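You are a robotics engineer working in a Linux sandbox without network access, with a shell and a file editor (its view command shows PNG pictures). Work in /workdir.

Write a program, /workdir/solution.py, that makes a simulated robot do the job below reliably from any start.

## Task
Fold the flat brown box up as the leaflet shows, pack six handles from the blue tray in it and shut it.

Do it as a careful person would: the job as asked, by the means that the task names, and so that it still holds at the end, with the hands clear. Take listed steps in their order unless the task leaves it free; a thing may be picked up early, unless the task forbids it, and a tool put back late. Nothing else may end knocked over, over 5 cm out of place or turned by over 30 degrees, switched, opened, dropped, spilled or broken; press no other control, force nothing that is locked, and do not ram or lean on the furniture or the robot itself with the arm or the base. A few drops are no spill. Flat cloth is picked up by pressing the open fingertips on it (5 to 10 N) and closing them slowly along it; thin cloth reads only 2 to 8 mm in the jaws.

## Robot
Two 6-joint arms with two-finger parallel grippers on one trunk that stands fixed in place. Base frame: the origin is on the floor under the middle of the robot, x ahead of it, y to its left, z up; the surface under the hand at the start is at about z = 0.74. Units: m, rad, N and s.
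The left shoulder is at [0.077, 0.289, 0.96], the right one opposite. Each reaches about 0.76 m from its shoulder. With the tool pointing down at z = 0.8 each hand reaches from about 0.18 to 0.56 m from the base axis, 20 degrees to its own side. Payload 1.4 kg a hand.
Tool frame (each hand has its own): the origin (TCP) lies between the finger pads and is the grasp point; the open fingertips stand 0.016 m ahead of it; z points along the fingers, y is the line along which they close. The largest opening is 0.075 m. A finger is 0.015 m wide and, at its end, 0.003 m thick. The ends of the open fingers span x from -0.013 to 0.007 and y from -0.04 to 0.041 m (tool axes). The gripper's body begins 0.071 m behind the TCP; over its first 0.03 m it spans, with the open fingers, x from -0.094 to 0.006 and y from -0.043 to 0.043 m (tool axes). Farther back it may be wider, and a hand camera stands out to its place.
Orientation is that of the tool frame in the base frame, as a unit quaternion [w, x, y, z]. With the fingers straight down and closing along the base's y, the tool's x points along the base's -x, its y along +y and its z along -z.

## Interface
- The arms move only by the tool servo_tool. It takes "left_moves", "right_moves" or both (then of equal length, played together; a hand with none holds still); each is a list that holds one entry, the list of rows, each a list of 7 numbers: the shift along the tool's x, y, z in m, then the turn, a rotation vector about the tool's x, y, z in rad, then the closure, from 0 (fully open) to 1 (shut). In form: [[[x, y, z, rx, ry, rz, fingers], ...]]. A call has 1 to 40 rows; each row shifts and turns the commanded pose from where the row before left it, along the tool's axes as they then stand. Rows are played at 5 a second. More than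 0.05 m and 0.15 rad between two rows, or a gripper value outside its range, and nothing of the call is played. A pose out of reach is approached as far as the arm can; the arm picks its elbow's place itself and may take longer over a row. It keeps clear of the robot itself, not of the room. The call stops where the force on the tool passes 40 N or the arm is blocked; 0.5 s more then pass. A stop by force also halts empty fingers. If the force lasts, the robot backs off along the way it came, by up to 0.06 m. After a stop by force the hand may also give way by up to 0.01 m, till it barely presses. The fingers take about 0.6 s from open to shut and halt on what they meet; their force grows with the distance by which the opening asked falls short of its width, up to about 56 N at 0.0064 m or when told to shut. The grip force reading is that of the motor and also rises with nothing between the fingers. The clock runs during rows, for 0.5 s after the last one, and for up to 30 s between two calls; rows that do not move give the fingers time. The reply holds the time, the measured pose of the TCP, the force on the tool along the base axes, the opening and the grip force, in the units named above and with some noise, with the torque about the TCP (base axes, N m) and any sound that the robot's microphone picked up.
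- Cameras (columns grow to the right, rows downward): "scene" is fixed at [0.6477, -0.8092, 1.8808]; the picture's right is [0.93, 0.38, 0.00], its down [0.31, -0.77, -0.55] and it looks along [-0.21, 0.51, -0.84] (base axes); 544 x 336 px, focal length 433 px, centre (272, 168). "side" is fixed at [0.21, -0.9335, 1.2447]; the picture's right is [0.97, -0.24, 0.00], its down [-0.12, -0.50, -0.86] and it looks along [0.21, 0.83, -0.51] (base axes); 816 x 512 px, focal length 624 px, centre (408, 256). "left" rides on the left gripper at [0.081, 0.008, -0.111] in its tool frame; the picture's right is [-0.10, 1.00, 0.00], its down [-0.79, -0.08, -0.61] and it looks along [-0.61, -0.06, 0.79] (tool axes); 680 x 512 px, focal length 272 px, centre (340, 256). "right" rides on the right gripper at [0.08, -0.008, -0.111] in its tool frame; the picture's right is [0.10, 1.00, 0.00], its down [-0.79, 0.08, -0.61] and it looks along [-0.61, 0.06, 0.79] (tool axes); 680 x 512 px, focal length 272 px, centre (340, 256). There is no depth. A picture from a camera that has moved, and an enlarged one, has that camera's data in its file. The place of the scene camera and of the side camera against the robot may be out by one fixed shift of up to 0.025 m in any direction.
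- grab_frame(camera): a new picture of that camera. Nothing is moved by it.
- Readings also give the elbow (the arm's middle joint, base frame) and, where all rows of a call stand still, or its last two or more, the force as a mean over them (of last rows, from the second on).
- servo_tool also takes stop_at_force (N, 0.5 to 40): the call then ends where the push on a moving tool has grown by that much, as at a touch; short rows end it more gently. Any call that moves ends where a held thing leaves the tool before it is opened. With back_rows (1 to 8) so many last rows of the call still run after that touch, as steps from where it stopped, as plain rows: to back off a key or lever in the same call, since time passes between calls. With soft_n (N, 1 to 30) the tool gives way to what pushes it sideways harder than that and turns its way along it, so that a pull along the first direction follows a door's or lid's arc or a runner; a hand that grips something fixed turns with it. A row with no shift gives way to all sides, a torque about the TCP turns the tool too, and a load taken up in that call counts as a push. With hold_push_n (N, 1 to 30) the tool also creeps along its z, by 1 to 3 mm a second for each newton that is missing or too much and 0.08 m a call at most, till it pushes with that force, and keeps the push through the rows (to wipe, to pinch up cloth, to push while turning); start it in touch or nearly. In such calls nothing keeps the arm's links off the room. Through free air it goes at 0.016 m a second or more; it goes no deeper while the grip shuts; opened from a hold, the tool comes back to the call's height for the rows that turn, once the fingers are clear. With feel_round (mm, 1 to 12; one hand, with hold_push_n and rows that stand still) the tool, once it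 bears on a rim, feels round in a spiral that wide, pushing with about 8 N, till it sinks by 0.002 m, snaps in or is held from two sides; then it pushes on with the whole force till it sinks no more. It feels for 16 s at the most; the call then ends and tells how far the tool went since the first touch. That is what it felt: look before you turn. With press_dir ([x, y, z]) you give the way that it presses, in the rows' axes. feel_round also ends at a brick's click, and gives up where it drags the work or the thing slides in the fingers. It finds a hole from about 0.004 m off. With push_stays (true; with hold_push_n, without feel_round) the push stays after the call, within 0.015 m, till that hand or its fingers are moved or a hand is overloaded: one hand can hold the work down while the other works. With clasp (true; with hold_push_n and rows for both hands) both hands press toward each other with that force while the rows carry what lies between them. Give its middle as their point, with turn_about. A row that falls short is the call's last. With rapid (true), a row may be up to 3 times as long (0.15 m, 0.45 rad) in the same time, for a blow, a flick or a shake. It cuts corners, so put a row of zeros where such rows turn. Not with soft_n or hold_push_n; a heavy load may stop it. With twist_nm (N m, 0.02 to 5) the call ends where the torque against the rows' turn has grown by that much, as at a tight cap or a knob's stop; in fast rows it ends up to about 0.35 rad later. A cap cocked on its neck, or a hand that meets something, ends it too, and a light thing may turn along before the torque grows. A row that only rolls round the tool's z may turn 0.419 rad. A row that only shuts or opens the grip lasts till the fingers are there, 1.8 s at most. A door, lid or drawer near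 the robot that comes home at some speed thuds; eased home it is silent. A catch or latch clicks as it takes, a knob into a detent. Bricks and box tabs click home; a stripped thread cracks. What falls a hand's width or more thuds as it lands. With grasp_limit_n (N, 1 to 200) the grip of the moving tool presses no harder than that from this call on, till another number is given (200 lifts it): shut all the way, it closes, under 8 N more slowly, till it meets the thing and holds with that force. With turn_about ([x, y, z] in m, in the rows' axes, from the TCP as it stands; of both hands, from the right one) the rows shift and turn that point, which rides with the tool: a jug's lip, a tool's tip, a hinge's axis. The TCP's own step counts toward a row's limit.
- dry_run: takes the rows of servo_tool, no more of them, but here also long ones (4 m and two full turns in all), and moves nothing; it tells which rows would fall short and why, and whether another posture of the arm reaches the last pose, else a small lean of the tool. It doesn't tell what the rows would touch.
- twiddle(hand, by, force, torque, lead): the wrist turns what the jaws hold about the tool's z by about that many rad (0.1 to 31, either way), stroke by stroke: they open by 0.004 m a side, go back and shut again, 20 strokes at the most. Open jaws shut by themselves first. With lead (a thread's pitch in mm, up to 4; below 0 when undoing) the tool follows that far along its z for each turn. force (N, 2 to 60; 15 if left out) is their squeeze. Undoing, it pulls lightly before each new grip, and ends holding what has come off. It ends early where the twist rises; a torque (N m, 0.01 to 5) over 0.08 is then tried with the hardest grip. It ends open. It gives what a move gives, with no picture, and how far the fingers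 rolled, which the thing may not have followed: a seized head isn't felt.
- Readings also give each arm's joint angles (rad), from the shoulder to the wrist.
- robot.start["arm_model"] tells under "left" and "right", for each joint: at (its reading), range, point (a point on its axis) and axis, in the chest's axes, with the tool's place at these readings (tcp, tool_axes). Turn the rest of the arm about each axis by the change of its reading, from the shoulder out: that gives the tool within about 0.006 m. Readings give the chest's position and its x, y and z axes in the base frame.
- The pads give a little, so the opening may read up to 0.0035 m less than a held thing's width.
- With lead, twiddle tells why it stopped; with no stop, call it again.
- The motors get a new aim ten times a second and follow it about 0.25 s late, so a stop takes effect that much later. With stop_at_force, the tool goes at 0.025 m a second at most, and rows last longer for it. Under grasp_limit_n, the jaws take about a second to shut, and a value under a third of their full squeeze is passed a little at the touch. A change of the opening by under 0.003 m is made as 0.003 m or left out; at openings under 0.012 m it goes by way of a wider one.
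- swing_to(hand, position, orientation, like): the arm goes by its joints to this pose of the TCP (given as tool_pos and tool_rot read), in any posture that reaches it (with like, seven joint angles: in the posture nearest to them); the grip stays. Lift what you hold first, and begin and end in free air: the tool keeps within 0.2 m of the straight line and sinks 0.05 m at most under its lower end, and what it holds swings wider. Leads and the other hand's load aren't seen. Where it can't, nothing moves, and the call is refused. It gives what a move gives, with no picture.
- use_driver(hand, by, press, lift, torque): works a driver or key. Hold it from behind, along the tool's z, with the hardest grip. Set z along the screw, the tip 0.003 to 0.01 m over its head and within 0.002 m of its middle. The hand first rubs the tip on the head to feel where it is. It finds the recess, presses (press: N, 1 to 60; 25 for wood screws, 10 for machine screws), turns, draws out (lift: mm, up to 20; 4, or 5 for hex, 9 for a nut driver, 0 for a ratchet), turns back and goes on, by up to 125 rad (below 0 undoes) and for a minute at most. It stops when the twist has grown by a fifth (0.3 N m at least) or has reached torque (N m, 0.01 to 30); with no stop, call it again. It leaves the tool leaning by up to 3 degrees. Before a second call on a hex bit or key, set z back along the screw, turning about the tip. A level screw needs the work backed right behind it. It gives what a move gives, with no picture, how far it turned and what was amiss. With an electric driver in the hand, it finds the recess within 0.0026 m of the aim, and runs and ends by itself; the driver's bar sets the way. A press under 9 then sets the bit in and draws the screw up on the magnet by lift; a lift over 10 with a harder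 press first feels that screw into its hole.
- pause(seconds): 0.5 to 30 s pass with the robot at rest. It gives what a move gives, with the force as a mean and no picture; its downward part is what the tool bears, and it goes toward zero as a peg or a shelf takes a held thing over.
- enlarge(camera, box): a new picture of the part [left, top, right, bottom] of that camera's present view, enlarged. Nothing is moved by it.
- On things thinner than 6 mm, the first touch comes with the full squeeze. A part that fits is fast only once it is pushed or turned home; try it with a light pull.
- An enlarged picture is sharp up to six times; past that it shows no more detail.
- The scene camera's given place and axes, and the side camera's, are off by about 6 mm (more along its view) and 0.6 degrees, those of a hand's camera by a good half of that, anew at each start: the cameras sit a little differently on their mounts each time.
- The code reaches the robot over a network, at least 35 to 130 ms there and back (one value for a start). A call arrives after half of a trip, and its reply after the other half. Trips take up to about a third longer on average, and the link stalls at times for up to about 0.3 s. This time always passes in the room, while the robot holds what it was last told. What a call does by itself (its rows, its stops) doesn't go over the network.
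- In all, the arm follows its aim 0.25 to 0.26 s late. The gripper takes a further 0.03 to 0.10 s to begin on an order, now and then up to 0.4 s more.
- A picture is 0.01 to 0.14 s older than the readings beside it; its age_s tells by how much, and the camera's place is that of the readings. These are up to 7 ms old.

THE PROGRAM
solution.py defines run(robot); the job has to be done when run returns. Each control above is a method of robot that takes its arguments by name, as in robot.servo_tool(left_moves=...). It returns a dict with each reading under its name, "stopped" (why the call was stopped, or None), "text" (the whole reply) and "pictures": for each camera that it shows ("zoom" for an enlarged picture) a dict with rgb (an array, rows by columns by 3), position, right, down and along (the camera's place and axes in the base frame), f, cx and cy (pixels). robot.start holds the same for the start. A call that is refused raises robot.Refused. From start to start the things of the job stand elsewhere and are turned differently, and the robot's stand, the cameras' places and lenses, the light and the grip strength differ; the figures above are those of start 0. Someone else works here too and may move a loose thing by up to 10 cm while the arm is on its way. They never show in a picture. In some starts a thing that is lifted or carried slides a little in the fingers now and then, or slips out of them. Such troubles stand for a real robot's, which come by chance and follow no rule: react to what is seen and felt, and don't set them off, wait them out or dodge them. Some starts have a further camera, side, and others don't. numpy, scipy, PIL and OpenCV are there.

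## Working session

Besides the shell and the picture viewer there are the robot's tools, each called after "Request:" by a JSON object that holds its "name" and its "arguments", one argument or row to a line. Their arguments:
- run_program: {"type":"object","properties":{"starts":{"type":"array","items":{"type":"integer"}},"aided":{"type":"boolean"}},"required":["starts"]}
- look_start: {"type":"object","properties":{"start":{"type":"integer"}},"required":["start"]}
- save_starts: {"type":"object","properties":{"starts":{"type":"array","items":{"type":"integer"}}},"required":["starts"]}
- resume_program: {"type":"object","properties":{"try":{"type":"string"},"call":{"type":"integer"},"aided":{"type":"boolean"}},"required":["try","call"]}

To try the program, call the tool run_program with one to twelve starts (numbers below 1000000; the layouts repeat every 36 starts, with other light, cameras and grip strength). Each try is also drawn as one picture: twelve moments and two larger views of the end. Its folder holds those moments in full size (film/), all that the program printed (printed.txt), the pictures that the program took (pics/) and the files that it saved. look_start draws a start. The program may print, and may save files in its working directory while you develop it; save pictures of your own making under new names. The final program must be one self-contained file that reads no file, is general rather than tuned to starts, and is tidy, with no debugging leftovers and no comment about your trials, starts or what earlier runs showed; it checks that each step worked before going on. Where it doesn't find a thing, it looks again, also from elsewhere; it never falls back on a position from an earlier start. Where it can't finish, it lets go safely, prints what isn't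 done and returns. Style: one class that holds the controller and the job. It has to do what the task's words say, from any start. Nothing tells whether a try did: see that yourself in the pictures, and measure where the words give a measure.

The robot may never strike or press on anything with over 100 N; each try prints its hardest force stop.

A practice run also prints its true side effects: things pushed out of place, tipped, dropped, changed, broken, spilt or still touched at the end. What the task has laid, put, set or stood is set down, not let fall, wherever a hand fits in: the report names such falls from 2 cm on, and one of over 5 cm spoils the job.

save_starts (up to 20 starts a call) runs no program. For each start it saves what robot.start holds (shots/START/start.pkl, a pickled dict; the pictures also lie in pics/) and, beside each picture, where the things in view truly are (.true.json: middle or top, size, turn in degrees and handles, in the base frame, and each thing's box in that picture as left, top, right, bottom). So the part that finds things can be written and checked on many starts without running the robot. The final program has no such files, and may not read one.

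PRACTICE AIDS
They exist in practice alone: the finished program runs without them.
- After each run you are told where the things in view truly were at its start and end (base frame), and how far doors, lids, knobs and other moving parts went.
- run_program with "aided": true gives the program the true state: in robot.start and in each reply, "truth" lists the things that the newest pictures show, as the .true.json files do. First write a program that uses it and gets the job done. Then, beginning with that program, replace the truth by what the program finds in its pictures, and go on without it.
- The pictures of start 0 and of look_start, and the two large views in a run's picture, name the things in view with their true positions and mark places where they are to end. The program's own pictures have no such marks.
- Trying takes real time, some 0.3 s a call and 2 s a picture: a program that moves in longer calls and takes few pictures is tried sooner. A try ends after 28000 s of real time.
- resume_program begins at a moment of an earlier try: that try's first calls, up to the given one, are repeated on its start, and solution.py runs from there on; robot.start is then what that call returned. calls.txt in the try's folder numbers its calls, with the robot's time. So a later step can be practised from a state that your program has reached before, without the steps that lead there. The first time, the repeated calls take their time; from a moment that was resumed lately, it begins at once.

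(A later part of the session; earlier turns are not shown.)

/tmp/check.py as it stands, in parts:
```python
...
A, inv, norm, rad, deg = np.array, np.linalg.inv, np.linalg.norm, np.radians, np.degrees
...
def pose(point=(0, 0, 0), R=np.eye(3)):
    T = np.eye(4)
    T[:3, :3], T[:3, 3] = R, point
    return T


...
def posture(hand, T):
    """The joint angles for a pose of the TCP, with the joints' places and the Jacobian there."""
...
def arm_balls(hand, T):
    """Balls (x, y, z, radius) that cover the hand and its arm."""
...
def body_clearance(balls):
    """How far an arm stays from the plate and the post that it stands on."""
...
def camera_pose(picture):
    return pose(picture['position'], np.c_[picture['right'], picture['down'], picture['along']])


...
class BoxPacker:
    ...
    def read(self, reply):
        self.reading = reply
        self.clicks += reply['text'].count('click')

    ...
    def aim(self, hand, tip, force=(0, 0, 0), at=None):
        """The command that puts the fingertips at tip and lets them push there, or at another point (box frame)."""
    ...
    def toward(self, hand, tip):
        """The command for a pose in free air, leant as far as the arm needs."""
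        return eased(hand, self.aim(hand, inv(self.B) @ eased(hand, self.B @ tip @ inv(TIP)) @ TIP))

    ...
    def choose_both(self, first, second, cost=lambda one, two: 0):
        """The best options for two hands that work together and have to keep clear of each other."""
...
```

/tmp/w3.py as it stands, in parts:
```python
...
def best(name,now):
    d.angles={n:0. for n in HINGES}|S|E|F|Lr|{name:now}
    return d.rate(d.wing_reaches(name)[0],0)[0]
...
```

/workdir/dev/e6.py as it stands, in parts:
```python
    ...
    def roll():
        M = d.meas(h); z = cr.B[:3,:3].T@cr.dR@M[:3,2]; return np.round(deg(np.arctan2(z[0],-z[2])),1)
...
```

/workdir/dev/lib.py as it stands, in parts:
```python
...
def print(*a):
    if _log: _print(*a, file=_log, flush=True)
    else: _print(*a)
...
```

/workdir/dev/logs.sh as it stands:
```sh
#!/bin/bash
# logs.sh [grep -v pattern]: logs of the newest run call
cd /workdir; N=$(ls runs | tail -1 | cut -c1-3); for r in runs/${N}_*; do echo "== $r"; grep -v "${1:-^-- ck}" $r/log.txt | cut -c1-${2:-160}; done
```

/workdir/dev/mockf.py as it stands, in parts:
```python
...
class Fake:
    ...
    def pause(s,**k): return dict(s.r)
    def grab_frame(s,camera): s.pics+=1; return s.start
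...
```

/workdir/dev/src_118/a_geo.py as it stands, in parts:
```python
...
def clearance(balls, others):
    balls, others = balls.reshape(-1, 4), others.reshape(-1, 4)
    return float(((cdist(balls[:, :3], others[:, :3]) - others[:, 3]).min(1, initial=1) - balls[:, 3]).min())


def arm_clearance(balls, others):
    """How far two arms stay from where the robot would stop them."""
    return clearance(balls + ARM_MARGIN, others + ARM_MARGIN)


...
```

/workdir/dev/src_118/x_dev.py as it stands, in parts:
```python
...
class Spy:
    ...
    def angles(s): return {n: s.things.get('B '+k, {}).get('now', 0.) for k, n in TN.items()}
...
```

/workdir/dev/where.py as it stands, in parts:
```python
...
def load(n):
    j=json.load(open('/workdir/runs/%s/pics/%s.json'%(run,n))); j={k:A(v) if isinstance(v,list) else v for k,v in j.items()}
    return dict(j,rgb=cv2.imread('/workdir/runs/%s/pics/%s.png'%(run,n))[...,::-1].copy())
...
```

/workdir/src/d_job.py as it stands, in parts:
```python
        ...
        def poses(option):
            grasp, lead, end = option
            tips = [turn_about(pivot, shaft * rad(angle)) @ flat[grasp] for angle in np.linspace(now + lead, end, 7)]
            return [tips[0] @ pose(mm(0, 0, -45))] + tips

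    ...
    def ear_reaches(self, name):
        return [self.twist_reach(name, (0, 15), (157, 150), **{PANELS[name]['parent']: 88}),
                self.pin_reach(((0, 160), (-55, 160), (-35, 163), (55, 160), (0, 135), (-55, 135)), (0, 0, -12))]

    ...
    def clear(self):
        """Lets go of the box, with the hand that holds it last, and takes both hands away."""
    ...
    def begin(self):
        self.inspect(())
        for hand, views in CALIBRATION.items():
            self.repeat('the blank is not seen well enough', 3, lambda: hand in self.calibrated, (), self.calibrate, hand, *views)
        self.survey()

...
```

Request:
{"name": "run_program", "arguments": {
  "starts": [31,25],
  "aided": true
}}

```text
start 31: the program ran to its end; ended at 667 s after 340 calls; force stops 0; side effects: none; picture: runs/120_start31/film.png
truly, at the start (base frame, m): flat brown box middle [0.43, -0.259, 0.741], turned 166.0 degrees; handle middle [0.575, 0.056, 0.757], turned -91.0 degrees; flat brown box inside top [0.43, -0.261, 0.743], turned 166.0 degrees; handle middle [0.479, -0.002, 0.757], turned -94.0 degrees; handle middle [0.396, 0.011, 0.757], turned -105.0 degrees; handle middle [0.407, 0.082, 0.757], turned -95.0 degrees; handle middle [0.491, 0.069, 0.757], turned -102.0 degrees; handle middle [0.563, -0.016, 0.757], turned -101.0 degrees; flat brown box right side middle [0.323, -0.233, 0.741], turned to 0.0 degrees (shut 90.0, open 0.0); flat brown box right front ear middle [0.347, -0.134, 0.741], turned to -0.0 degrees (shut 90.0, open 0.0); flat brown box right back ear middle [0.299, -0.331, 0.741], turned to 0.0 degrees (shut 90.0, open 0.0); blue tray middle [0.485, 0.033, 0.746], turned -99.0 degrees; flat brown box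 front wall middle [0.454, -0.161, 0.741], turned to -0.0 degrees (shut 90.0, open 0.0); flat brown box wall top middle [0.46, -0.135, 0.741], turned to -0.0 degrees (shut 90.0, open 0.0); flat brown box back wall middle [0.407, -0.357, 0.741], turned to -0.0 degrees (shut 90.0, open 0.0); flat brown box inner wall middle [0.467, -0.108, 0.741], turned to 0.0 degrees (shut 90.0, open 0.0)
truly, at the end (base frame, m): flat brown box middle [0.388, -0.2, 0.741], turned 154.0 degrees; handle middle [0.575, 0.056, 0.757], turned -91.0 degrees; flat brown box inside top [0.387, -0.202, 0.743], turned 154.0 degrees; handle middle [0.479, -0.002, 0.757], turned -94.0 degrees; handle middle [0.396, 0.011, 0.757], turned -105.0 degrees; handle middle [0.407, 0.082, 0.757], turned -95.0 degrees; handle middle [0.491, 0.069, 0.757], turned -102.0 degrees; handle middle [0.563, -0.016, 0.757], turned -101.0 degrees; flat brown box right back ear middle [0.302, -0.239, 0.766], turned to 91.5 degrees (shut 90.0, open 0.0); flat brown box lid middle [0.302, -0.377, 0.741], turned to -0.0 degrees (shut 90.0, open 0.0); flat brown box right lid wing middle [0.211, -0.336, 0.742], turned to 0.0 degrees (shut 90.0, open 0.0); flat brown box back wall middle [0.344, -0.291, 0.742], turned to 0.0 degrees (shut 90.0, open 0.0); flat brown box left back ear middle [0.41, -0.292, 0.766], turned to 91.3 degrees (shut 90.0, open 0.0); flat brown box lid flap middle [0.263, -0.459, 0.742], turned to 0.0 degrees (shut 90.0, open 0.0); flat brown box right side middle [0.31, -0.162, 0.766], turned to 88.8 degrees (shut 90.0, open 0.0); flat brown box left lid wing middle [0.391, -0.423, 0.742], turned to 0.1 degrees (shut 90.0, open 0.0)
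truly, parts that move: flat brown box right side turns from 90 (shut) to 0 (open) degrees: 0 at the start, 0 to 138.9 on the way, 88.8 at the end; flat brown box right front ear turns from 90 (shut) to 0 (open) degrees: -0 at the start, -9 to 157.1 on the way, 89.6 at the end; flat brown box right back ear turns from 90 (shut) to 0 (open) degrees: 0 at the start, -9 to 156.9 on the way, 91.5 at the end; flat brown box front wall turns from 90 (shut) to 0 (open) degrees: -0 at the start, -0.5 to 91.3 on the way, 89.5 at the end; flat brown box wall top turns from 90 (shut) to 0 (open) degrees: -0 at the start, -0.2 to 98.7 on the way, 81.2 at the end; flat brown box back wall turns from 90 (shut) to 0 (open) degrees: -0 at the start, -1.6 to 1.2 on the way, 0 at the end; flat brown box inner wall turns from 90 (shut) to 0 (open) degrees: 0 at the start, 0 to 108.5 on the way, 97.8 at the end; flat brown box left side turns from 90 (shut) to 0 (open) degrees: 0 at the start, 0 to 138 on the way, 88.8 at the end

start 25: the program ran to its end; ended at 596 s after 312 calls; force stops 0; side effects: none; picture: runs/120_start25/film.png
truly, at the start (base frame, m): flat brown box middle [0.447, -0.178, 0.741], turned 176.0 degrees; handle middle [0.537, 0.199, 0.757], turned -72.0 degrees; flat brown box inside top [0.447, -0.18, 0.743], turned 176.0 degrees; handle middle [0.454, 0.184, 0.757], turned -83.0 degrees; handle middle [0.55, 0.128, 0.757], turned -82.0 degrees; handle middle [0.466, 0.113, 0.757], turned -75.0 degrees; handle middle [0.37, 0.169, 0.757], turned -76.0 degrees; handle middle [0.383, 0.099, 0.757], turned -86.0 degrees; blue tray middle [0.46, 0.149, 0.746], turned -80.0 degrees; flat brown box right front ear middle [0.344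, -0.068, 0.741], turned to -0.0 degrees (shut 90.0, open 0.0); flat brown box right side middle [0.336, -0.17, 0.741], turned to 0.0 degrees (shut 90.0, open 0.0); flat brown box inner wall middle [0.458, -0.024, 0.741], turned to 0.0 degrees (shut 90.0, open 0.0); flat brown box front wall middle [0.454, -0.078, 0.741], turned to -0.0 degrees (shut 90.0, open 0.0); flat brown box wall top middle [0.456, -0.05, 0.741], turned to -0.0 degrees (shut 90.0, open 0.0); flat brown box right back ear middle [0.329, -0.27, 0.741], turned to 0.0 degrees (shut 90.0, open 0.0); flat brown box back wall middle [0.439, -0.279, 0.741], turned to -0.0 degrees (shut 90.0, open 0.0)
truly, at the end (base frame, m): flat brown box middle [0.41, -0.12, 0.742], turned 153.0 degrees; handle middle [0.537, 0.199, 0.757], turned -72.0 degrees; flat brown box inside top [0.41, -0.121, 0.743], turned 153.0 degrees; handle middle [0.454, 0.184, 0.757], turned -83.0 degrees; handle middle [0.55, 0.128, 0.757], turned -82.0 degrees; handle middle [0.466, 0.113, 0.757], turned -75.0 degrees; handle middle [0.37, 0.169, 0.757], turned -76.0 degrees; handle middle [0.383, 0.099, 0.757], turned -86.0 degrees; flat brown box lid flap middle [0.281, -0.376, 0.742], turned to 0.0 degrees (shut 90.0, open 0.0); flat brown box lid middle [0.322, -0.295, 0.741], turned to 0.1 degrees (shut 90.0, open 0.0); flat brown box right lid wing middle [0.231, -0.253, 0.742], turned to 0.0 degrees (shut 90.0, open 0.0); flat brown box left lid wing middle [0.41, -0.343, 0.742], turned to 0.1 degrees (shut 90.0, open 0.0); flat brown box right back ear middle [0.324, -0.158, 0.766], turned to 91.4 degrees (shut 90.0, open 0.0); flat brown box back wall middle [0.365, -0.21, 0.742], turned to -0.2 degrees (shut 90.0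, open 0.0); flat brown box left back ear middle [0.431, -0.212, 0.766], turned to 90.2 degrees (shut 90.0, open 0.0); blue tray middle [0.46, 0.149, 0.746], turned -80.0 degrees
truly, parts that move: flat brown box right front ear turns from 90 (shut) to 0 (open) degrees: -0 at the start, -8.4 to 155.7 on the way, 89.6 at the end; flat brown box right side turns from 90 (shut) to 0 (open) degrees: 0 at the start, 0 to 140.3 on the way, 88.7 at the end; flat brown box inner wall turns from 90 (shut) to 0 (open) degrees: 0 at the start, 0 to 107.8 on the way, 98.8 at the end; flat brown box front wall turns from 90 (shut) to 0 (open) degrees: -0 at the start, -0.3 to 91.1 on the way, 89.5 at the end; flat brown box wall top turns from 90 (shut) to 0 (open) degrees: -0 at the start, -0.2 to 98.8 on the way, 80.2 at the end; flat brown box right back ear turns from 90 (shut) to 0 (open) degrees: 0 at the start, -8.7 to 157.2 on the way, 91.4 at the end; flat brown box back wall turns from 90 (shut) to 0 (open) degrees: -0 at the start, -1.6 to 0.9 on the way, -0.2 at the end; flat brown box right lid wing turns from 90 (shut) to 0 (open) degrees: 0 at the start, 0 to 0 on the way, 0 at the end
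```

```bash
cd /workdir; cp dev/solution_118.py solution.py; bash dev/logs.sh | cut -c1-200 | head -330
```

```text
== runs/120_start25
   seen #3 r sh 0.99 good 155 moved 20 -10 -7 err 3 -12 -2.6 |
   seen #5 r sh 0.97 good 117 moved -3 10 4 err -0 -2 1.1 |
   survey  0.28
   choose right (0, 1, 0) room 0.34 free 47
off     r #33 nipped [-13 -1 49|-86 -1 64] F -5 -2 1 gap 74.6 g 0 box 445 -178 -4 t0 ns=14
   choose right (0, 1, np.float64(-20.0)) room 0.73 free 52 apart 29 share 1.00
   choose left ((0, 84), (0, 33), 180) room 0.23 free 30 apart 29 share 0.89
pinned  l #41 [-3 86 -3] F 4 -1 13  
st      r #45 lifted [-51 -2 31|-115 -2 27] F -6 -1 -2 gap 63.4 g 3 
st      r #54 over [-18 -2 27|-58 -2 27] F -4 0 8 gap 39.6 g 2 
off     r #60 near side [-57 -1 90|-96 -0 90] F 1 1 -0 gap 39.1 g 0 box 447 -178 -3 t0 ns=82
   survey  0.28
   arrange  [ 445. -179.   -3.] [ 390. -190.    4.]
   choose right ('near side', 0, 1, 0) room 0.68 free 16
hold    r #73 [-87 1 21|-89 1 21] F 0 -0 0 gap 1.9 g 58 
off     r #81 carried [ 387. -192.    4.] [-75 -2 73|-105 -2 73] F -0 1 0 gap 30.0 g 0 box 391 -190 3 t0 
   choose right (0, 1, 0) room 0.33 free 47
off     r #89 nipped [12 2 49|86 2 64] F 1 1 -0 gap 74.9 g 0 box 393 -190 3 t0 fs=4
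   choose right (0, 1, 0) room 0.32 free 47
off     r #97 nipped [14 1 50|87 1 65] F 2 1 -1 gap 74.6 g 0 box 394 -190 3 t0 fs=14
   choose right (0, 1, np.float64(20.0)) room 0.47 free 16 apart 24 share 1.00
   choose left ((np.float64(-40.0), 45), (-15, 20), 90) room 0.57 free 3 apart 24 share 1.00
pinned  l #103 [-41 47 -0] F -1 1 14  
st      r #108 lifted [50 1 33|112 1 28] F 9 -0 -0 gap 63.1 g 2 
st      r #117 over [16 -2 24|56 -1 24] F 5 0 5 gap 39.4 g 3 
off     r #123 far side [55 -0 93|94 0 93] F -0 0 -0 gap 38.9 g 0 box 393 -190 3 t0 fs=81
   choose right (((108.5, 111), 1, 0), 15, 157) room 0.36 free -3 apart 25 share 1.00
   choose left ((-55, 160), (-15, 20), 225) room 0.45 free 5 apart 25 share 1.00
pinned  l #130 [-56 162 -0] F 0 -2 9  
pinch   r #136 far front ear [82 109 25|84 110 25] F -0 -0 -0 gap 2.4 g 36 
over    r #138 far front ear [71 43 22|68 44 22] F -0 2 12 gap 3.4 g 36 
   seen #144 r sh 0.89 good 96 moved 3 -0 1 err -1 -1 0.1 ffe 95(86) | ffe 95
off     r #144 far front ear [57 56 72|56 81 72] F -0 2 -1 gap 25.2 g 0 box 397 -190 4 t0 ffe=86
   choose right (((108.5, -111), 1, 12), 0, 157) room 0.45 free 2 apart 59 share 1.00
   choose left ((0, 160), (0, 12), 180) room 0.62 free 38 apart 59 share 1.00
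pinned  l #150 [1 162 -1] F 2 -0 11  
pinch   r #156 far back ear [90 -110 19|87 -110 19] F 1 -1 0 gap 2.4 g 36 
over    r #158 far back ear [69 -36 19|71 -35 19] F -1 -0 10 gap 2.4 g 36 
off     r #164 far back ear [46 -84 67|47 -59 67] F 0 -1 0 gap 25.2 g 0 box 397 -190 4 t0 fbe=91
   choose right (((-108.5, -111), -1, 0), 0, 157) room 0.68 free 3 apart 41 share 1.00
   choose left ((0, 160), (0, 12), 135) room 0.52 free 31 apart 41 share 1.00
pinned  l #172 [-0 161 0] F 1 -1 11  
pinch   r #177 near back ear [-91 -111 22|-89 -111 22] F -0 -1 -0 gap 2.2 g 36 
over    r #179 near back ear [-69 -35 23|-72 -34 22] F 1 -2 12 gap 2.4 g 36 
off     r #185 near back ear [-60 -84 67|-62 -59 67] F 0 0 -1 gap 25.2 g 0 box 396 -190 4 t0 nbe=92
   choose right (((-108.5, 111), -1, -12), 0, 157) room 0.42 free 1 apart 26 share 1.00
   choose left ((55, 160), (0, 23), 135) room 0.45 free 41 apart 26 share 1.00
pinned  l #192 [56 162 0] F 1 -1 11  
pinch   r #198 near front ear [-87 110 23|-89 110 22] F 0 0 0 gap 2.4 g 36 
over    r #200 near front ear [-73 37 21|-71 38 22] F 1 -0 10 gap 2.4 g 36 
off     r #206 near front ear [-70 60 65|-69 85 65] F 0 -0 0 gap 25.2 g 0 box 396 -190 4 t0 nfe=91
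   survey  0.28
   choose left (10, 1, 0) room 0.80 free -2 apart 32 share 1.00
   choose right ('near side', 0, -1, 0) room 0.25 free 16 apart 32 share 1.00
hold    r #220 [-91 0 21|-89 0 21] F 0 -0 0 gap 2.2 g 46 
st      l #235 [-9 73 75] F -0 3 1  
off     l #240 [-6 163 107] F 0 -0 -0  box 394 -190 3 t0 front=42
   survey  0.28
   arrange  [ 393. -190.    4.] [ 410. -110.  -26.]
   choose right ('near side', 0, 1, 0) room 0.71 free 16
hold    r #256 [-87 -1 20|-89 -1 20] F -0 0 1 gap 2.2 g 53 
off     r #265 carried [ 410. -111.  -26.] [-71 -1 70|-101 -1 70] F 0 -0 -2 gap 30.0 g 0 box 413 -112 -27 t0 
   choose left (10, 1, -12) room 0.46 free 52 apart 29 share 1.00
   choose right ('far side', -22, -1, 20) room 0.65 free 10 apart 29 share 1.00
hold    r #270 [91 -22 23|88 -22 24] F 1 0 2 gap 2.2 g 52 
st      l #289 [-12 43 42|-12 79 27] F 0 1 8 gap 39.1 g 1 
st      l #298 [-13 51 12|-13 76 11] F -3 0 2 gap 24.7 g 7 
   NOTE 299 stopped in row 3 (left hand): the held thing left the tool; the commanded pose is now the measured one
st      l #302 0 [-11 69 10|-11 77 10] F 3 -1 15 gap 8.4 g 58 
st      l #303 18 0 [-11 69 10|-11 78 10] F 2 0 14 gap 8.9 g 21 
   NOTE 304 heard: click, click
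st      l #304 12 2 [-10 69 9|-11 78 9] F 1 -1 15 gap 9.1 g 13 
off     l #308 [-19 59 75|-19 95 76] F 0 0 -0 gap 36.2 g 0 box 410 -120 -27 t0 front=90 rim=80 inner=99 fs=89 ns=89 ffe=90 nfe=90
END box 410 -120 -27 t0 
UNFINISHED enough
== runs/120_start31
   seen #3 r sh 0.98 good 132 moved 2 -74 -13 err 2 5 0.9 |
   survey  0.275
   choose right (0, 1, 0) room 0.53 free 47
off     r #33 nipped [-13 -1 48|-86 -1 63] F -2 0 0 gap 75.0 g 0 box 430 -259 -14 t0 ns=13
   choose right (0, -1, np.float64(-20.0)) room 0.41 free 16 apart 42 share 1.00
   choose left ((0, 84), (-15, 32), 225) room 0.27 free 8 apart 42 share 0.65
pinned  l #39 [-3 85 -2] F 2 -2 9  
st      r #44 lifted [-108 -3 27|-45 -3 33] F -4 -1 -3 gap 63.4 g 2 
   seen #45 r sh 0.54 good 67 moved 17 -14 5 err 1 -12 1.5 ns 32(42) | ns 32
   lost  the wall has not come up
   seen #60 l sh 0.96 good 271 moved -3 15 -2 err -2 3 -0.5 | ns 21
   choose right (0, -1, np.float64(-10.0)) room 0.36 free 30 apart 23 share 1.00
   choose left ((0, 66), (-10, 40), 225) room 0.19 free 9 apart 23 share 0.66
pinned  l #66 [-5 67 -2] F 2 -1 10  
st      r #72 lifted [-109 -1 28|-46 -1 33] F -5 -1 -1 gap 63.4 g 2 
st      r #81 over [-53 -1 26|-14 -1 26] F -3 1 8 gap 39.1 g 2 
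off     r #87 near side [-103 4 93|-64 2 92] F -0 -0 -1 gap 38.9 g 0 box 452 -257 -6 t0 ns=81
   survey  0.275
   arrange  [ 447. -254.   -7.] [ 390. -240.    4.]
   choose right ('near side', 0, 1, 0) room 0.50 free 16
hold    r #102 [-88 -0 20|-90 -0 20] F -1 -1 1 gap 2.1 g 53 
off     r #110 carried [ 388. -243.    3.] [-72 1 70|-102 1 70] F -0 -0 0 gap 30.1 g 0 box 395 -243 4 t0 
   choose right (0, 1, 0) room 0.51 free 47
   seen #112 r sh 0.93 good 87 moved 4 4 0 err -3 5 -0.5 |
off     r #119 nipped [12 -0 47|85 0 62] F 2 -1 0 gap 74.5 g 0 box 396 -243 4 t0 fs=8
   choose right (0, 1, 0) room 0.50 free 47
off     r #127 nipped [14 -1 46|87 -0 61] F 2 0 0 gap 74.5 g 0 box 394 -243 4 t0 fs=18
   choose right (0, 1, np.float64(20.0)) room 0.55 free 16 apart 27 share 1.00
   choose left ((np.float64(-20.0), 84), (0, 12), 225) room 0.28 free 20 apart 27 share 1.00
pinned  l #133 [-19 87 -3] F -2 -0 14  
st      r #139 lifted [45 2 33|109 2 27] F 6 -1 0 gap 63.4 g 3 
st      r #147 over [14 -2 23|54 -1 23] F 3 1 4 gap 39.4 g 2 
off     r #153 far side [63 -2 90|102 0 89] F 1 -1 -1 gap 39.0 g 0 box 388 -244 1 t0 fs=81
   choose right (((108.5, 111), 1, 0), 0, 157) room 0.22 free -3 apart 25 share 1.00
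   choose left ((-55, 160), (-15, 20), 225) room 0.33 free 0 apart 25 share 1.00
pinned  l #160 [-56 161 1] F 0 -0 11  
pinch   r #168 far front ear [88 110 23|90 110 23] F 1 0 0 gap 2.1 g 53 
over    r #170 far front ear [69 41 22|67 42 22] F -2 0 11 gap 2.4 g 54 
off     r #176 far front ear [60 61 72|59 86 71] F 0 -0 0 gap 25.0 g 0 box 389 -246 1 t0 ffe=87
   choose right (((108.5, -111), 1, 12), 0, 157) room 0.34 free 2 apart 57 share 1.00
   choose left ((0, 160), (0, 12), 180) room 0.35 free 16 apart 57 share 1.00
pinned  l #183 [-1 161 -1] F 0 0 12  
pinch   r #189 far back ear [90 -109 22|87 -109 22] F 0 -1 1 gap 2.1 g 52 
over    r #191 far back ear [70 -37 21|72 -37 21] F -1 1 11 gap 2.1 g 53 
off     r #197 far back ear [48 -83 70|49 -58 70] F 1 0 -0 gap 25.0 g 0 box 389 -246 1 t0 fbe=92
   choose right (((-108.5, -111), -1, 0), 0, 157) room 0.62 free 3 apart 25 share 1.00
   choose left ((0, 160), (0, 12), 90) room 0.32 free 33 apart 25 share 1.00
pinned  l #203 [-0 159 1] F 1 -0 12  
pinch   r #208 near back ear [-91 -111 22|-89 -111 23] F 1 1 -0 gap 2.1 g 54 
over    r #210 near back ear [-71 -36 23|-73 -36 23] F 2 0 12 gap 1.9 g 53 
off     r #216 near back ear [-62 -83 68|-63 -58 68] F 0 -0 -1 gap 25.0 g 0 box 389 -245 1 t0 nbe=92
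   choose right (((-108.5, 111), -1, -12), 0, 157) room 0.56 free 1 apart 44 share 1.00
   choose left ((55, 160), (0, 33), 135) room 0.42 free 16 apart 44 share 1.00
pinned  l #223 [55 163 0] F -4 2 12  
pinch   r #230 near front ear [-88 111 22|-90 111 22] F -0 -0 0 gap 1.9 g 53 
over    r #232 near front ear [-74 37 22|-73 38 22] F 0 -1 9 gap 1.9 g 53 
off     r #238 near front ear [-68 61 69|-67 86 69] F 0 0 -0 gap 25.0 g 0 box 389 -245 1 t0 nfe=92
   survey  0.275
   choose left (10, 1, -12) room 0.82 free -0 apart 40 share 1.00
   choose right ('far side', 0, 1, 0) room 0.48 free 16 apart 40 share 1.00
hold    r #251 [87 -0 22|90 -0 22] F -1 0 0 gap 2.1 g 53 
st      l #266 [-9 73 78] F -0 2 1  
   seen #271 l sh 0.72 good 137 moved -2 -1 1 err -1 6 -0.3 fs 89(81) | front 43
off     l #271 [-6 167 105] F -1 -0 -1  box 386 -250 2 t0 front=41
   survey  0.275
   arrange  [ 385. -244.    2.] [ 390. -180.  -26.]
   choose right ('far side', 0, -1, 0) room 0.63 free 16
   seen #283 r sh 0.79 good 125 moved -1 -2 -0 err -2 4 -0.7 fs 88(81) |
hold    r #285 [87 0 21|85 0 21] F 1 0 -0 gap 2.1 g 53 
   seen #294 r sh 0.74 good 113 moved -2 -2 -0 err -2 5 -0.1 fs 90(81) |
off     r #294 carried [ 388. -182.  -26.] [101 1 70|71 2 71] F 1 0 -0 gap 30.1 g 0 box 390 -187 -26 t0 
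   choose left (10, 1, -20) room 0.59 free 53 apart 31 share 1.00
   choose right ('far side', -22, -1, 20) room 0.94 free 3 apart 31 share 1.00
   seen #296 r sh 0.68 good 99 moved 0 -0 0 err -2 5 -0.1 fs 90(81) |
hold    r #299 [87 -23 23|85 -23 23] F -2 -1 0 gap 2.1 g 53 
st      l #318 [-13 39 37|-13 75 22] F -5 3 8 gap 39.1 g 1 
st      l #327 [-11 51 18|-11 76 17] F -1 1 5 gap 25.0 g 2 
st      l #330 0 [-8 69 15|-8 77 15] F 2 0 15 gap 8.5 g 52 
st      l #331 18 0 [-8 69 15|-8 78 15] F 1 0 14 gap 9.0 g 19 
   NOTE 332 heard: click, click
st      l #332 12 2 [-7 69 14|-7 78 14] F 1 -1 16 gap 9.3 g 12 
   seen #336 l sh 0.53 good 113 moved 6 -2 -0 err -2 1 -0.4 | front 88 rim 92 inner 95
off     l #336 [-12 56 80|-13 93 80] F -1 -0 -1 gap 36.3 g 0 box 388 -200 -26 t0 front=90 rim=81 inner=98 fs=89 ns=89 ffe=90 nfe=90
END box 388 -200 -26 t0 
UNFINISHED enough
```

```bash
cd /workdir; export OMP_NUM_THREADS=1; cat > /tmp/g31.py <<'E'
import json
def toolof(n,hand):
    j=json.load(open('/workdir/runs/118_start31/pics/%s_%s.json'%(n,hand))); s=r.start
    M=inv(pose(s[hand+'_tool_pos'],Rotation.from_quat(np.roll(s[hand+'_tool_rot'],-1)).as_matrix()))@camera_pose(s['pictures'][hand])
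    return camera_pose({k:A(j[k]) for k in ('position','right','down','along')})@inv(M)
d.begin(); d.table_edge=0.275
for k in ('near side','far side'): d.angles[k]=81
for n,h in (('158','left'),('182','left'),('187','right'),('237','left'),('243','right')):
    T=toolof(n,h); print(n,h,np.round(T[:3,3]*1000),'z',np.round(T[:3,2],2),'x',np.round(T[:3,0],2), 'room %.2f body %.0f'%(posture(h,T)['room'],1000*body_clearance(arm_balls(h,T))))
for place in ((0.359,-0.234,4),(0.37,-0.24,4),(0.35,-0.234,0)):
  d.state[-3:]=A(place)*[1,1,np.pi/180]; d.shunned.clear(); print(place)
  for t in range(3):
    tw,pn=d.ear_reaches('far front ear'); a,b=d.choose_both(tw,pn); tip=pn.poses(b)[0]; C=d.aim('left',tip,pn.force); T=d.toward('left',pn.poses(b)[1])
    print('  ',a,b,'apart %.0f'%(d.best[3]*1000),'room %.2f %.2f'%(d.best[1].room,d.best[2].room),'cmd room %.2f body %.0f'%(posture('left',C)['room'],1000*body_clearance(arm_balls('left',C))),np.round(T[:3,3]*1000),np.round(T[:3,2],2),np.round(T[:3,0],2),'cmd',np.round(C[:3,3]*1000))
    d.shunned.update(d.chosen)
E
DO="exec(open('/tmp/g31.py').read())" python3 dev/mock.py "[31]" 2>&1 | cut -c1-250
```

```text
31 [ 430. -259.  -14.]
158 left [304. -79. 815.] z [ 0.42 -0.42 -0.81] x [-0.64 -0.77  0.07] room 0.25 body 45
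182 left [304. -82. 821.] z [ 0.27 -0.38 -0.88] x [-0.65 -0.75  0.12] room 0.27 body 70
187 right [ 449. -132.  833.] z [-0.08  0.23 -0.97] x [0.02 0.97 0.23] room 0.27 body 230
237 left [319. -89. 822.] z [ 0.07 -0.59 -0.8 ] x [-0.99 -0.13  0.01] room 1.04 body 64
243 right [ 434. -142.  833.] z [ 0.19 -0.02 -0.98] x [-0.94  0.29 -0.19] room 0.79 body 167
(0.359, -0.234, 4)
   (((108.5, 111), 1, 0), 0, 157) ((-35, 163), (-25, 25), 225) apart 27 room 0.21 0.31 cmd room 0.33 body 5 [308. -75. 809.] [ 0.42 -0.37 -0.83] [-0.66 -0.75  0.  ] cmd [273. -22. 712.]
   calibrate left right (((108.5, 111), 1, -12), 0, 157) room 0.30 free -6 apart 34 share 1.00
   (((108.5, 111), 1, -12), 0, 157) ((-35, 163), (-15, 20), 225) apart 34 room 0.30 0.33 cmd room 0.35 body 25 [311. -75. 811.] [ 0.28 -0.32 -0.9 ] [-0.67 -0.74  0.06] cmd [278. -22. 717.]
   calibrate left right (((108.5, 111), 1, -12), 0, 150) room 0.30 free -5 apart 30 share 1.00
   (((108.5, 111), 1, -12), 0, 150) ((-35, 163), (-15, 32), 90) apart 30 room 0.30 1.02 cmd room 0.97 body 39 [312. -72. 812.] [ 0.26 -0.51 -0.82] [ 0.08  0.86 -0.51] cmd [276. -20. 719.]
(0.37, -0.24, 4)
   (((108.5, 111), 1, 0), 0, 157) ((-55, 160), (-25, 25), 90) apart 26 room 0.23 1.11 cmd room 1.07 body 15 [299. -85. 811.] [ 0.42 -0.37 -0.83] [ 0.1   0.92 -0.37] cmd [266. -40. 720.]
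   (((108.5, 111), 1, 0), 0, 150) ((-55, 160), (-15, 20), 225) apart 19 room 0.23 0.30 cmd room 0.32 body 16 [302. -86. 811.] [ 0.28 -0.33 -0.9 ] [-0.67 -0.74  0.06] cmd [270. -32. 716.]
   calibrate left right (((108.5, 111), 1, -12), 0, 157) room 0.32 free -6 apart 33 share 1.00
   (((108.5, 111), 1, -12), 0, 157) ((-55, 160), (-15, 20), 90) apart 33 room 0.32 1.12 cmd room 1.19 body 36 [302. -85. 812.] [ 0.27 -0.33 -0.9 ] [ 0.02  0.94 -0.34] cmd [273. -46. 726.]
(0.35, -0.234, 0)
   (((108.5, 111), 1, 0), 0, 157) ((-35, 163), (-25, 25), 225) apart 27 room 0.15 0.39 cmd room 0.42 body 7 [311. -72. 809.] [ 0.4  -0.4  -0.83] [-0.71 -0.71  0.  ] cmd [275. -18. 712.]
   calibrate left right (((108.5, 111), 1, -12), 0, 157) room 0.24 free -6 apart 33 share 1.00
   (((108.5, 111), 1, -12), 0, 157) ((-35, 163), (-15, 20), 225) apart 33 room 0.24 0.42 cmd room 0.44 body 27 [314. -72. 810.] [ 0.25 -0.34 -0.9 ] [-0.72 -0.69  0.06] cmd [281. -20. 717.]
   calibrate left right (((108.5, 111), 1, -12), 0, 150) room 0.24 free -5 apart 29 share 1.00
   (((108.5, 111), 1, -12), 0, 150) ((-35, 163), (-15, 32), 90) apart 29 room 0.24 1.01 cmd room 0.96 body 40 [315. -69. 812.] [ 0.23 -0.53 -0.82] [ 0.14  0.85 -0.51] cmd [278. -17. 719.]
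   calls 14 rows 193 pics 12 1798308750 s
```

View /tmp/m.png

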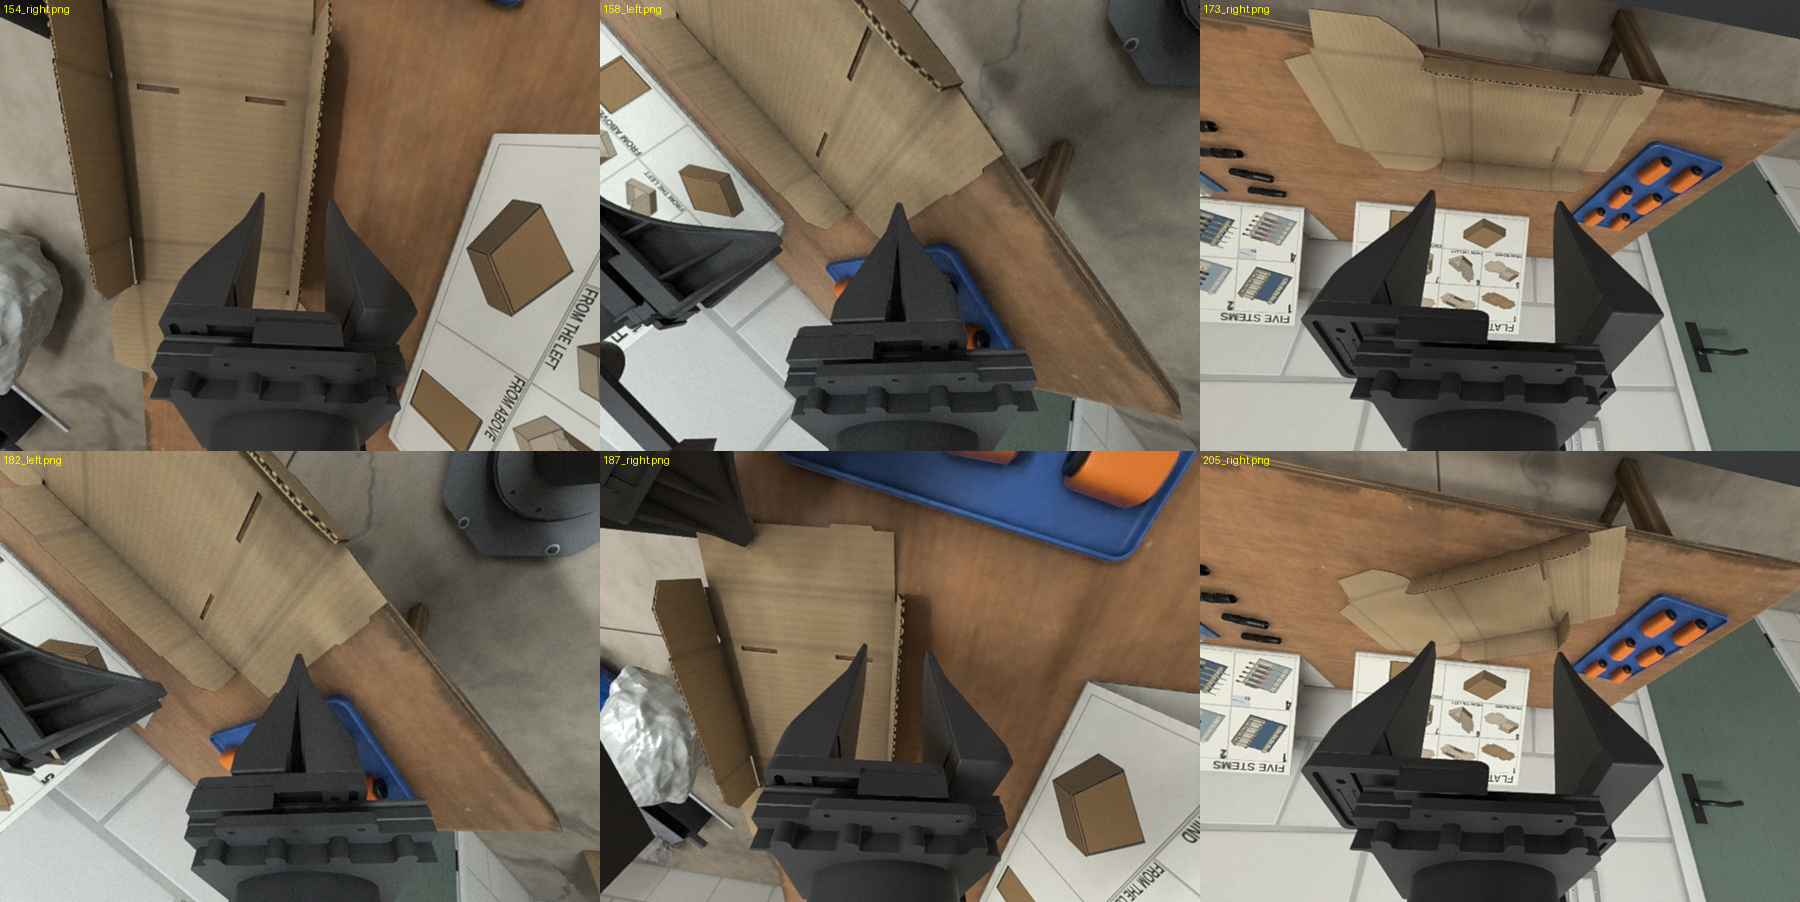

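```bash
cd /workdir; awk 'NR>=127 && NR<=175 {printf "%s:%.1f%s ", $1,$2-p,substr($4,1,1)} {p=$2}' runs/118_start31/calls.txt; echo; awk 'NR>=266 && NR<=312 {printf "%s:%.1f%s ", $1,$2-p,substr($4,1,1)} {p=$2}' runs/118_start25/calls.txt; echo;  awk 'NR>=330 && NR<=366 {printf "%s:%.1f%s ", $1,$2-p,substr($4,1,1)} {p=$2}' runs/118_start25/calls.txt
```

```text
127:0.1g 128:4.1s 129:4.9s 130:0.0g 131:2.8s 132:1.0s 133:2.0s 134:0.8s 135:1.4s 136:0.9s 137:1.4s 138:0.8s 139:1.3s 140:5.1s 141:4.8s 142:0.8s 143:2.4s 144:0.1g 145:2.5s 146:4.0s 147:0.1g 148:7.4s 149:7.0s 150:4.9s 151:0.1g 152:1.8s 153:1.0s 154:2.4s 155:1.2s 156:0.2g 157:2.0s 158:1.0s 159:1.6s 160:1.5s 161:5.6s 162:0.8s 163:1.0s 164:1.4s 165:1.0s 166:1.6s 167:0.7s 168:1.4s 169:3.3s 170:5.0s 171:2.4s 172:0.1g 173:2.5s 174:4.0s 175:0.1g 
266:1.3s 267:3.6s 268:0.0g 269:3.2s 270:1.1s 271:1.6s 272:1.0s 273:1.2s 274:1.0s 275:1.0s 276:1.0s 277:0.9s 278:1.0s 279:1.0s 280:1.0s 281:0.9s 282:1.0s 283:1.1s 284:1.0s 285:0.9s 286:1.0s 287:1.0s 288:1.4s 289:2.8s 290:0.9s 291:1.0s 292:1.0s 293:1.0s 294:1.8s 295:0.8s 296:1.8s 297:1.4s 298:1.6s 299:1.5s 300:1.6s 301:0.8s 302:0.8s 303:1.0s 304:1.4s 305:0.7s 306:0.8s 307:1.6s 308:3.7s 309:4.0s 310:0.0g 311:4.2s 312:5.2s 
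330:0.9s 331:3.5s 332:0.0g 333:2.9s 334:1.2s 335:1.6s 336:0.9s 337:1.0s 338:1.0s 339:1.1s 340:1.0s 341:1.3s 342:1.0s 343:1.0s 344:1.0s 345:1.0s 346:1.4s 347:4.0s 348:1.1s 349:1.0s 350:1.0s 351:1.0s 352:1.2s 353:1.6s 354:1.3s 355:1.6s 356:1.6s 357:1.6s 358:1.4s 359:1.6s 360:1.5s 361:1.6s 362:1.2s 363:1.2s 364:1.4s 365:0.1g 366:8.6s 
```

```bash
cd /workdir; cat > solution.py <<'E'
def run(robot):
    s = robot.start
    print(s['text'])
    for cam in ('scene', 'left', 'right', 'side'):
        try:
            robot.grab_frame(camera=cam)
        except robot.Refused as e:
            print(cam, e)
    try:
        robot.enlarge(camera='side', box=[250, 60, 650, 311])
    except robot.Refused as e:
        print(e)
    print(robot.pause(seconds=0.5)['text'])
    raise SystemError('probe only')
E
```

```text
(no output)
```

Request:
{"name": "resume_program", "arguments": {
  "try": "118_start31",
  "call": 161
}}

```text
start 31: the program crashed; ended at 321 s after 6 calls; force stops 1, the hardest at 40 N; side effects: flat box left front ear is still touched; flat box left side is still touched; picture: runs/121_start31/film.png
truly, at the start (base frame, m): flat brown box middle [0.43, -0.259, 0.741], turned 166.0 degrees; handle middle [0.575, 0.056, 0.757], turned -91.0 degrees; flat brown box inside top [0.43, -0.261, 0.743], turned 166.0 degrees; handle middle [0.479, -0.002, 0.757], turned -94.0 degrees; handle middle [0.396, 0.011, 0.757], turned -105.0 degrees; handle middle [0.407, 0.082, 0.757], turned -95.0 degrees; handle middle [0.491, 0.069, 0.757], turned -102.0 degrees; handle middle [0.563, -0.016, 0.757], turned -101.0 degrees; flat brown box right side middle [0.323, -0.233, 0.741], turned to 0.0 degrees (shut 90.0, open 0.0); flat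 brown box right front ear middle [0.347, -0.134, 0.741], turned to -0.0 degrees (shut 90.0, open 0.0); flat brown box right back ear middle [0.299, -0.331, 0.741], turned to 0.0 degrees (shut 90.0, open 0.0); blue tray middle [0.485, 0.033, 0.746], turned -99.0 degrees; flat brown box front wall middle [0.454, -0.161, 0.741], turned to -0.0 degrees (shut 90.0, open 0.0); flat brown box wall top middle [0.46, -0.135, 0.741], turned to -0.0 degrees (shut 90.0, open 0.0); flat brown box back wall middle [0.407, -0.357, 0.741], turned to -0.0 degrees (shut 90.0, open 0.0); flat brown box inner wall middle [0.467, -0.108, 0.741], turned to 0.0 degrees (shut 90.0, open 0.0)
truly, at the end (base frame, m): flat brown box middle [0.409, -0.247, 0.743], turned -152.0 degrees; handle middle [0.575, 0.056, 0.757], turned -91.0 degrees; flat brown box inside top [0.41, -0.249, 0.744], turned -152.0 degrees; handle middle [0.479, -0.002, 0.757], turned -94.0 degrees; handle middle [0.396, 0.011, 0.757], turned -105.0 degrees; handle middle [0.407, 0.082, 0.757], turned -95.0 degrees; handle middle [0.491, 0.069, 0.757], turned -102.0 degrees; handle middle [0.563, -0.016, 0.757], turned -101.0 degrees; flat brown box left front ear middle [0.438, -0.166, 0.769], turned to 123.3 degrees (shut 90.0, open 0.0); flat brown box inner wall middle [0.336, -0.111, 0.743], turned to -0.2 degrees (shut 90.0, open 0.0); flat brown box left side middle [0.487, -0.205, 0.767], turned to 85.9 degrees (shut 90.0, open 0.0); flat brown box wall top middle [0.348, -0.134, 0.743], turned to -0.2 degrees (shut 90.0, open 0.0); flat brown box front wall middle [0.361, -0.158, 0.743], turned to 0.4 degrees (shut 90.0, open 0.0); flat brown box right front ear middle [0.281, -0.2, 0.766], turned to -0.8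 degrees (shut 90.0, open 0.0); flat brown box left back ear middle [0.535, -0.293, 0.767], turned to -0.8 degrees (shut 90.0, open 0.0); flat brown box right side middle [0.33, -0.29, 0.766], turned to 81.1 degrees (shut 90.0, open 0.0)
truly, parts that move: flat brown box right side turns from 90 (shut) to 0 (open) degrees: 0 at the start, 0 to 139.7 on the way, 81.1 at the end; flat brown box right front ear turns from 90 (shut) to 0 (open) degrees: -0 at the start, -10.8 to -0 on the way, -0.8 at the end; flat brown box right back ear turns from 90 (shut) to 0 (open) degrees: 0 at the start, -10.8 to 0 on the way, -0.8 at the end; flat brown box front wall turns from 90 (shut) to 0 (open) degrees: -0 at the start, -0 to 1.1 on the way, 0.4 at the end; flat brown box wall top turns from 90 (shut) to 0 (open) degrees: -0 at the start, -0.2 to -0 on the way, -0.2 at the end; flat brown box back wall turns from 90 (shut) to 0 (open) degrees: -0 at the start, -0.6 to 0.1 on the way, 0 at the end; flat brown box inner wall turns from 90 (shut) to 0 (open) degrees: 0 at the start, -0.2 to 0 on the way, -0.2 at the end; flat brown box left side turns from 90 (shut) to 0 (open) degrees: 0 at the start, 0 to 138.5 on the way, 85.9 at the end
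clock: 319.7
left_tool_pos: [0.3006, -0.0885, 0.7728]
left_tool_rot: [0.036, -0.408, 0.877, -0.249]
left_wrist_force: [1.0, 0.2, 0.2]
left_torque: [-0.08, -0.01, 0.01]
left_finger_gap: 0.0
left_grasp_force: 0.1
left_joint angles: [0.908, 0.621, 0.0, 2.091, -0.079, 1.529, 1.791]
left_elbow: [0.167, 0.163, 1.1751]
right_tool_pos: [0.432, -0.1685, 0.7821]
right_tool_rot: [-0.033, -0.509, 0.86, -0.008]
right_wrist_force: [0.1, 0.3, 0.0]
right_torque: [-0.03, 0.09, -0.06]
right_finger_gap: 0.0021
right_grasp_force: 53.4
right_joint angles: [0.417, 0.852, 0.0, 1.431, 0.922, 1.593, -0.651]
right_elbow: [0.2601, -0.2108, 1.1341]
right joints allow a turn about the tool's z of: [2.793, -1.396]
chest position: [0.0002, -0.0001, 0.9601]
chest axes: [[1.0, 0.0, 0.0], [0.0, 1.0, 0.0], [0.0, 0.0, 1.0]]
stops so far: 1, the hardest at 40 N
stopped in row 24 (left hand): the force on the tool passed its limit at 40 N (the readings are from after the stop); the commanded pose is now the measured one
clock: 321.3
left_tool_pos: [0.2983, -0.0846, 0.7695]
left_tool_rot: [0.037, -0.41, 0.879, -0.24]
left_wrist_force: [-0.3, 0.2, 0.8]
left_mean force: [0.03, 0.18, 0.59]
left_torque: [-0.05, -0.01, 0.02]
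left_finger_gap: 0.0
left_grasp_force: 0.0
left_joint angles: [0.908, 0.623, 0.0, 2.096, -0.065, 1.536, 1.789]
left_elbow: [0.1671, 0.1631, 1.1739]
right_tool_pos: [0.4322, -0.1685, 0.7818]
right_tool_rot: [-0.032, -0.51, 0.86, -0.008]
right_wrist_force: [-0.3, -0.7, 0.4]
right_mean force: [-0.14, -0.07, 0.25]
right_torque: [0.06, 0.08, -0.14]
right_finger_gap: 0.0021
right_grasp_force: 53.2
right_joint angles: [0.417, 0.853, 0.0, 1.431, 0.92, 1.593, -0.653]
right_elbow: [0.2601, -0.2108, 1.1341]
chest position: [0.0002, -0.0001, 0.9601]
chest axes: [[1.0, 0.0, 0.0], [0.0, 1.0, 0.0], [0.0, 0.0, 1.0]]
stops so far: 1, the hardest at 40 N
Traceback (most recent call last):
  File "solution.py", line 14, in run
    raise SystemError('probe only')
SystemError: probe only
```

```bash
cd /workdir; cp dev/solution_118.py solution.py; d=runs/$(ls runs | tail -1); echo $d; cat $d/printed.txt | cut -c1-400; ls $d/pics | grep png
```

```text
runs/121_start31
clock: 319.7
left_tool_pos: [0.3006, -0.0885, 0.7728]
left_tool_rot: [0.036, -0.408, 0.877, -0.249]
left_wrist_force: [1.0, 0.2, 0.2]
left_torque: [-0.08, -0.01, 0.01]
left_finger_gap: 0.0
left_grasp_force: 0.1
left_joint angles: [0.908, 0.621, 0.0, 2.091, -0.079, 1.529, 1.791]
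left_elbow: [0.167, 0.163, 1.1751]
right_tool_pos: [0.432, -0.1685, 0.7821]
right_tool_rot: [-0.033, -0.509, 0.86, -0.008]
right_wrist_force: [0.1, 0.3, 0.0]
right_torque: [-0.03, 0.09, -0.06]
right_finger_gap: 0.0021
right_grasp_force: 53.4
right_joint angles: [0.417, 0.852, 0.0, 1.431, 0.922, 1.593, -0.651]
right_elbow: [0.2601, -0.2108, 1.1341]
right joints allow a turn about the tool's z of: [2.793, -1.396]
chest position: [0.0002, -0.0001, 0.9601]
chest axes: [[1.0, 0.0, 0.0], [0.0, 1.0, 0.0], [0.0, 0.0, 1.0]]
stops so far: 1, the hardest at 40 N
stopped in row 24 (left hand): the force on the tool passed its limit at 40 N (the readings are from after the stop); the commanded pose is now the measured one
clock: 321.3
left_tool_pos: [0.2983, -0.0846, 0.7695]
left_tool_rot: [0.037, -0.41, 0.879, -0.24]
left_wrist_force: [-0.3, 0.2, 0.8]
left_mean force: [0.03, 0.18, 0.59]
left_torque: [-0.05, -0.01, 0.02]
left_finger_gap: 0.0
left_grasp_force: 0.0
left_joint angles: [0.908, 0.623, 0.0, 2.096, -0.065, 1.536, 1.789]
left_elbow: [0.1671, 0.1631, 1.1739]
right_tool_pos: [0.4322, -0.1685, 0.7818]
right_tool_rot: [-0.032, -0.51, 0.86, -0.008]
right_wrist_force: [-0.3, -0.7, 0.4]
right_mean force: [-0.14, -0.07, 0.25]
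right_torque: [0.06, 0.08, -0.14]
right_finger_gap: 0.0021
right_grasp_force: 53.2
right_joint angles: [0.417, 0.853, 0.0, 1.431, 0.92, 1.593, -0.653]
right_elbow: [0.2601, -0.2108, 1.1341]
chest position: [0.0002, -0.0001, 0.9601]
chest axes: [[1.0, 0.0, 0.0], [0.0, 1.0, 0.0], [0.0, 0.0, 1.0]]
stops so far: 1, the hardest at 40 N
Traceback (most recent call last):
  File "solution.py", line 14, in run
    raise SystemError('probe only')
SystemError: probe only
195_scene.png
196_left.png
197_right.png
198_side.png
199_zoom.png
```

```bash
cd /workdir; python3 dev/mont.py 2 800 runs/121_start31/pics/{199_zoom,196_left,197_right,195_scene}.png; cat > /tmp/h.py <<'E'
exec(''.join(open('/workdir/src/'+f).read() for f in ('a_geo.py',)))
P=lambda p,q: pose(p,Rotation.from_quat(np.roll(q,-1)).as_matrix())
L=P([0.3006,-0.0885,0.7728],[0.036,-0.408,0.877,-0.249]); R=P([0.432,-0.1685,0.7821],[-0.033,-0.509,0.86,-0.008])
a,b=arm_balls('left',L),arm_balls('right',R)
print(clearance(a,b),arm_clearance(a,b)); D=cdist(a[:,:3],b[:,:3])-a[:,3:]-b[:,3]; print(np.unravel_index(D.argmin(),D.shape)); print(R[:3,:3].round(2),L[:3,:3].round(2), posture('left',L)['q'])
E
python3 /tmp/h.py
```

```text
0.08552328182376429 0.09152328182376429
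(np.int64(14), np.int64(13))
[[-0.48 -0.88 -0.05]
 [-0.88  0.48 -0.05]
 [ 0.06  0.02 -1.  ]] [[-0.66 -0.7   0.27]
 [-0.73  0.54 -0.41]
 [ 0.14 -0.47 -0.87]] [-0.90715156  0.62107099  2.09252129 -0.07940794 -0.04119356 -1.78871506]
```

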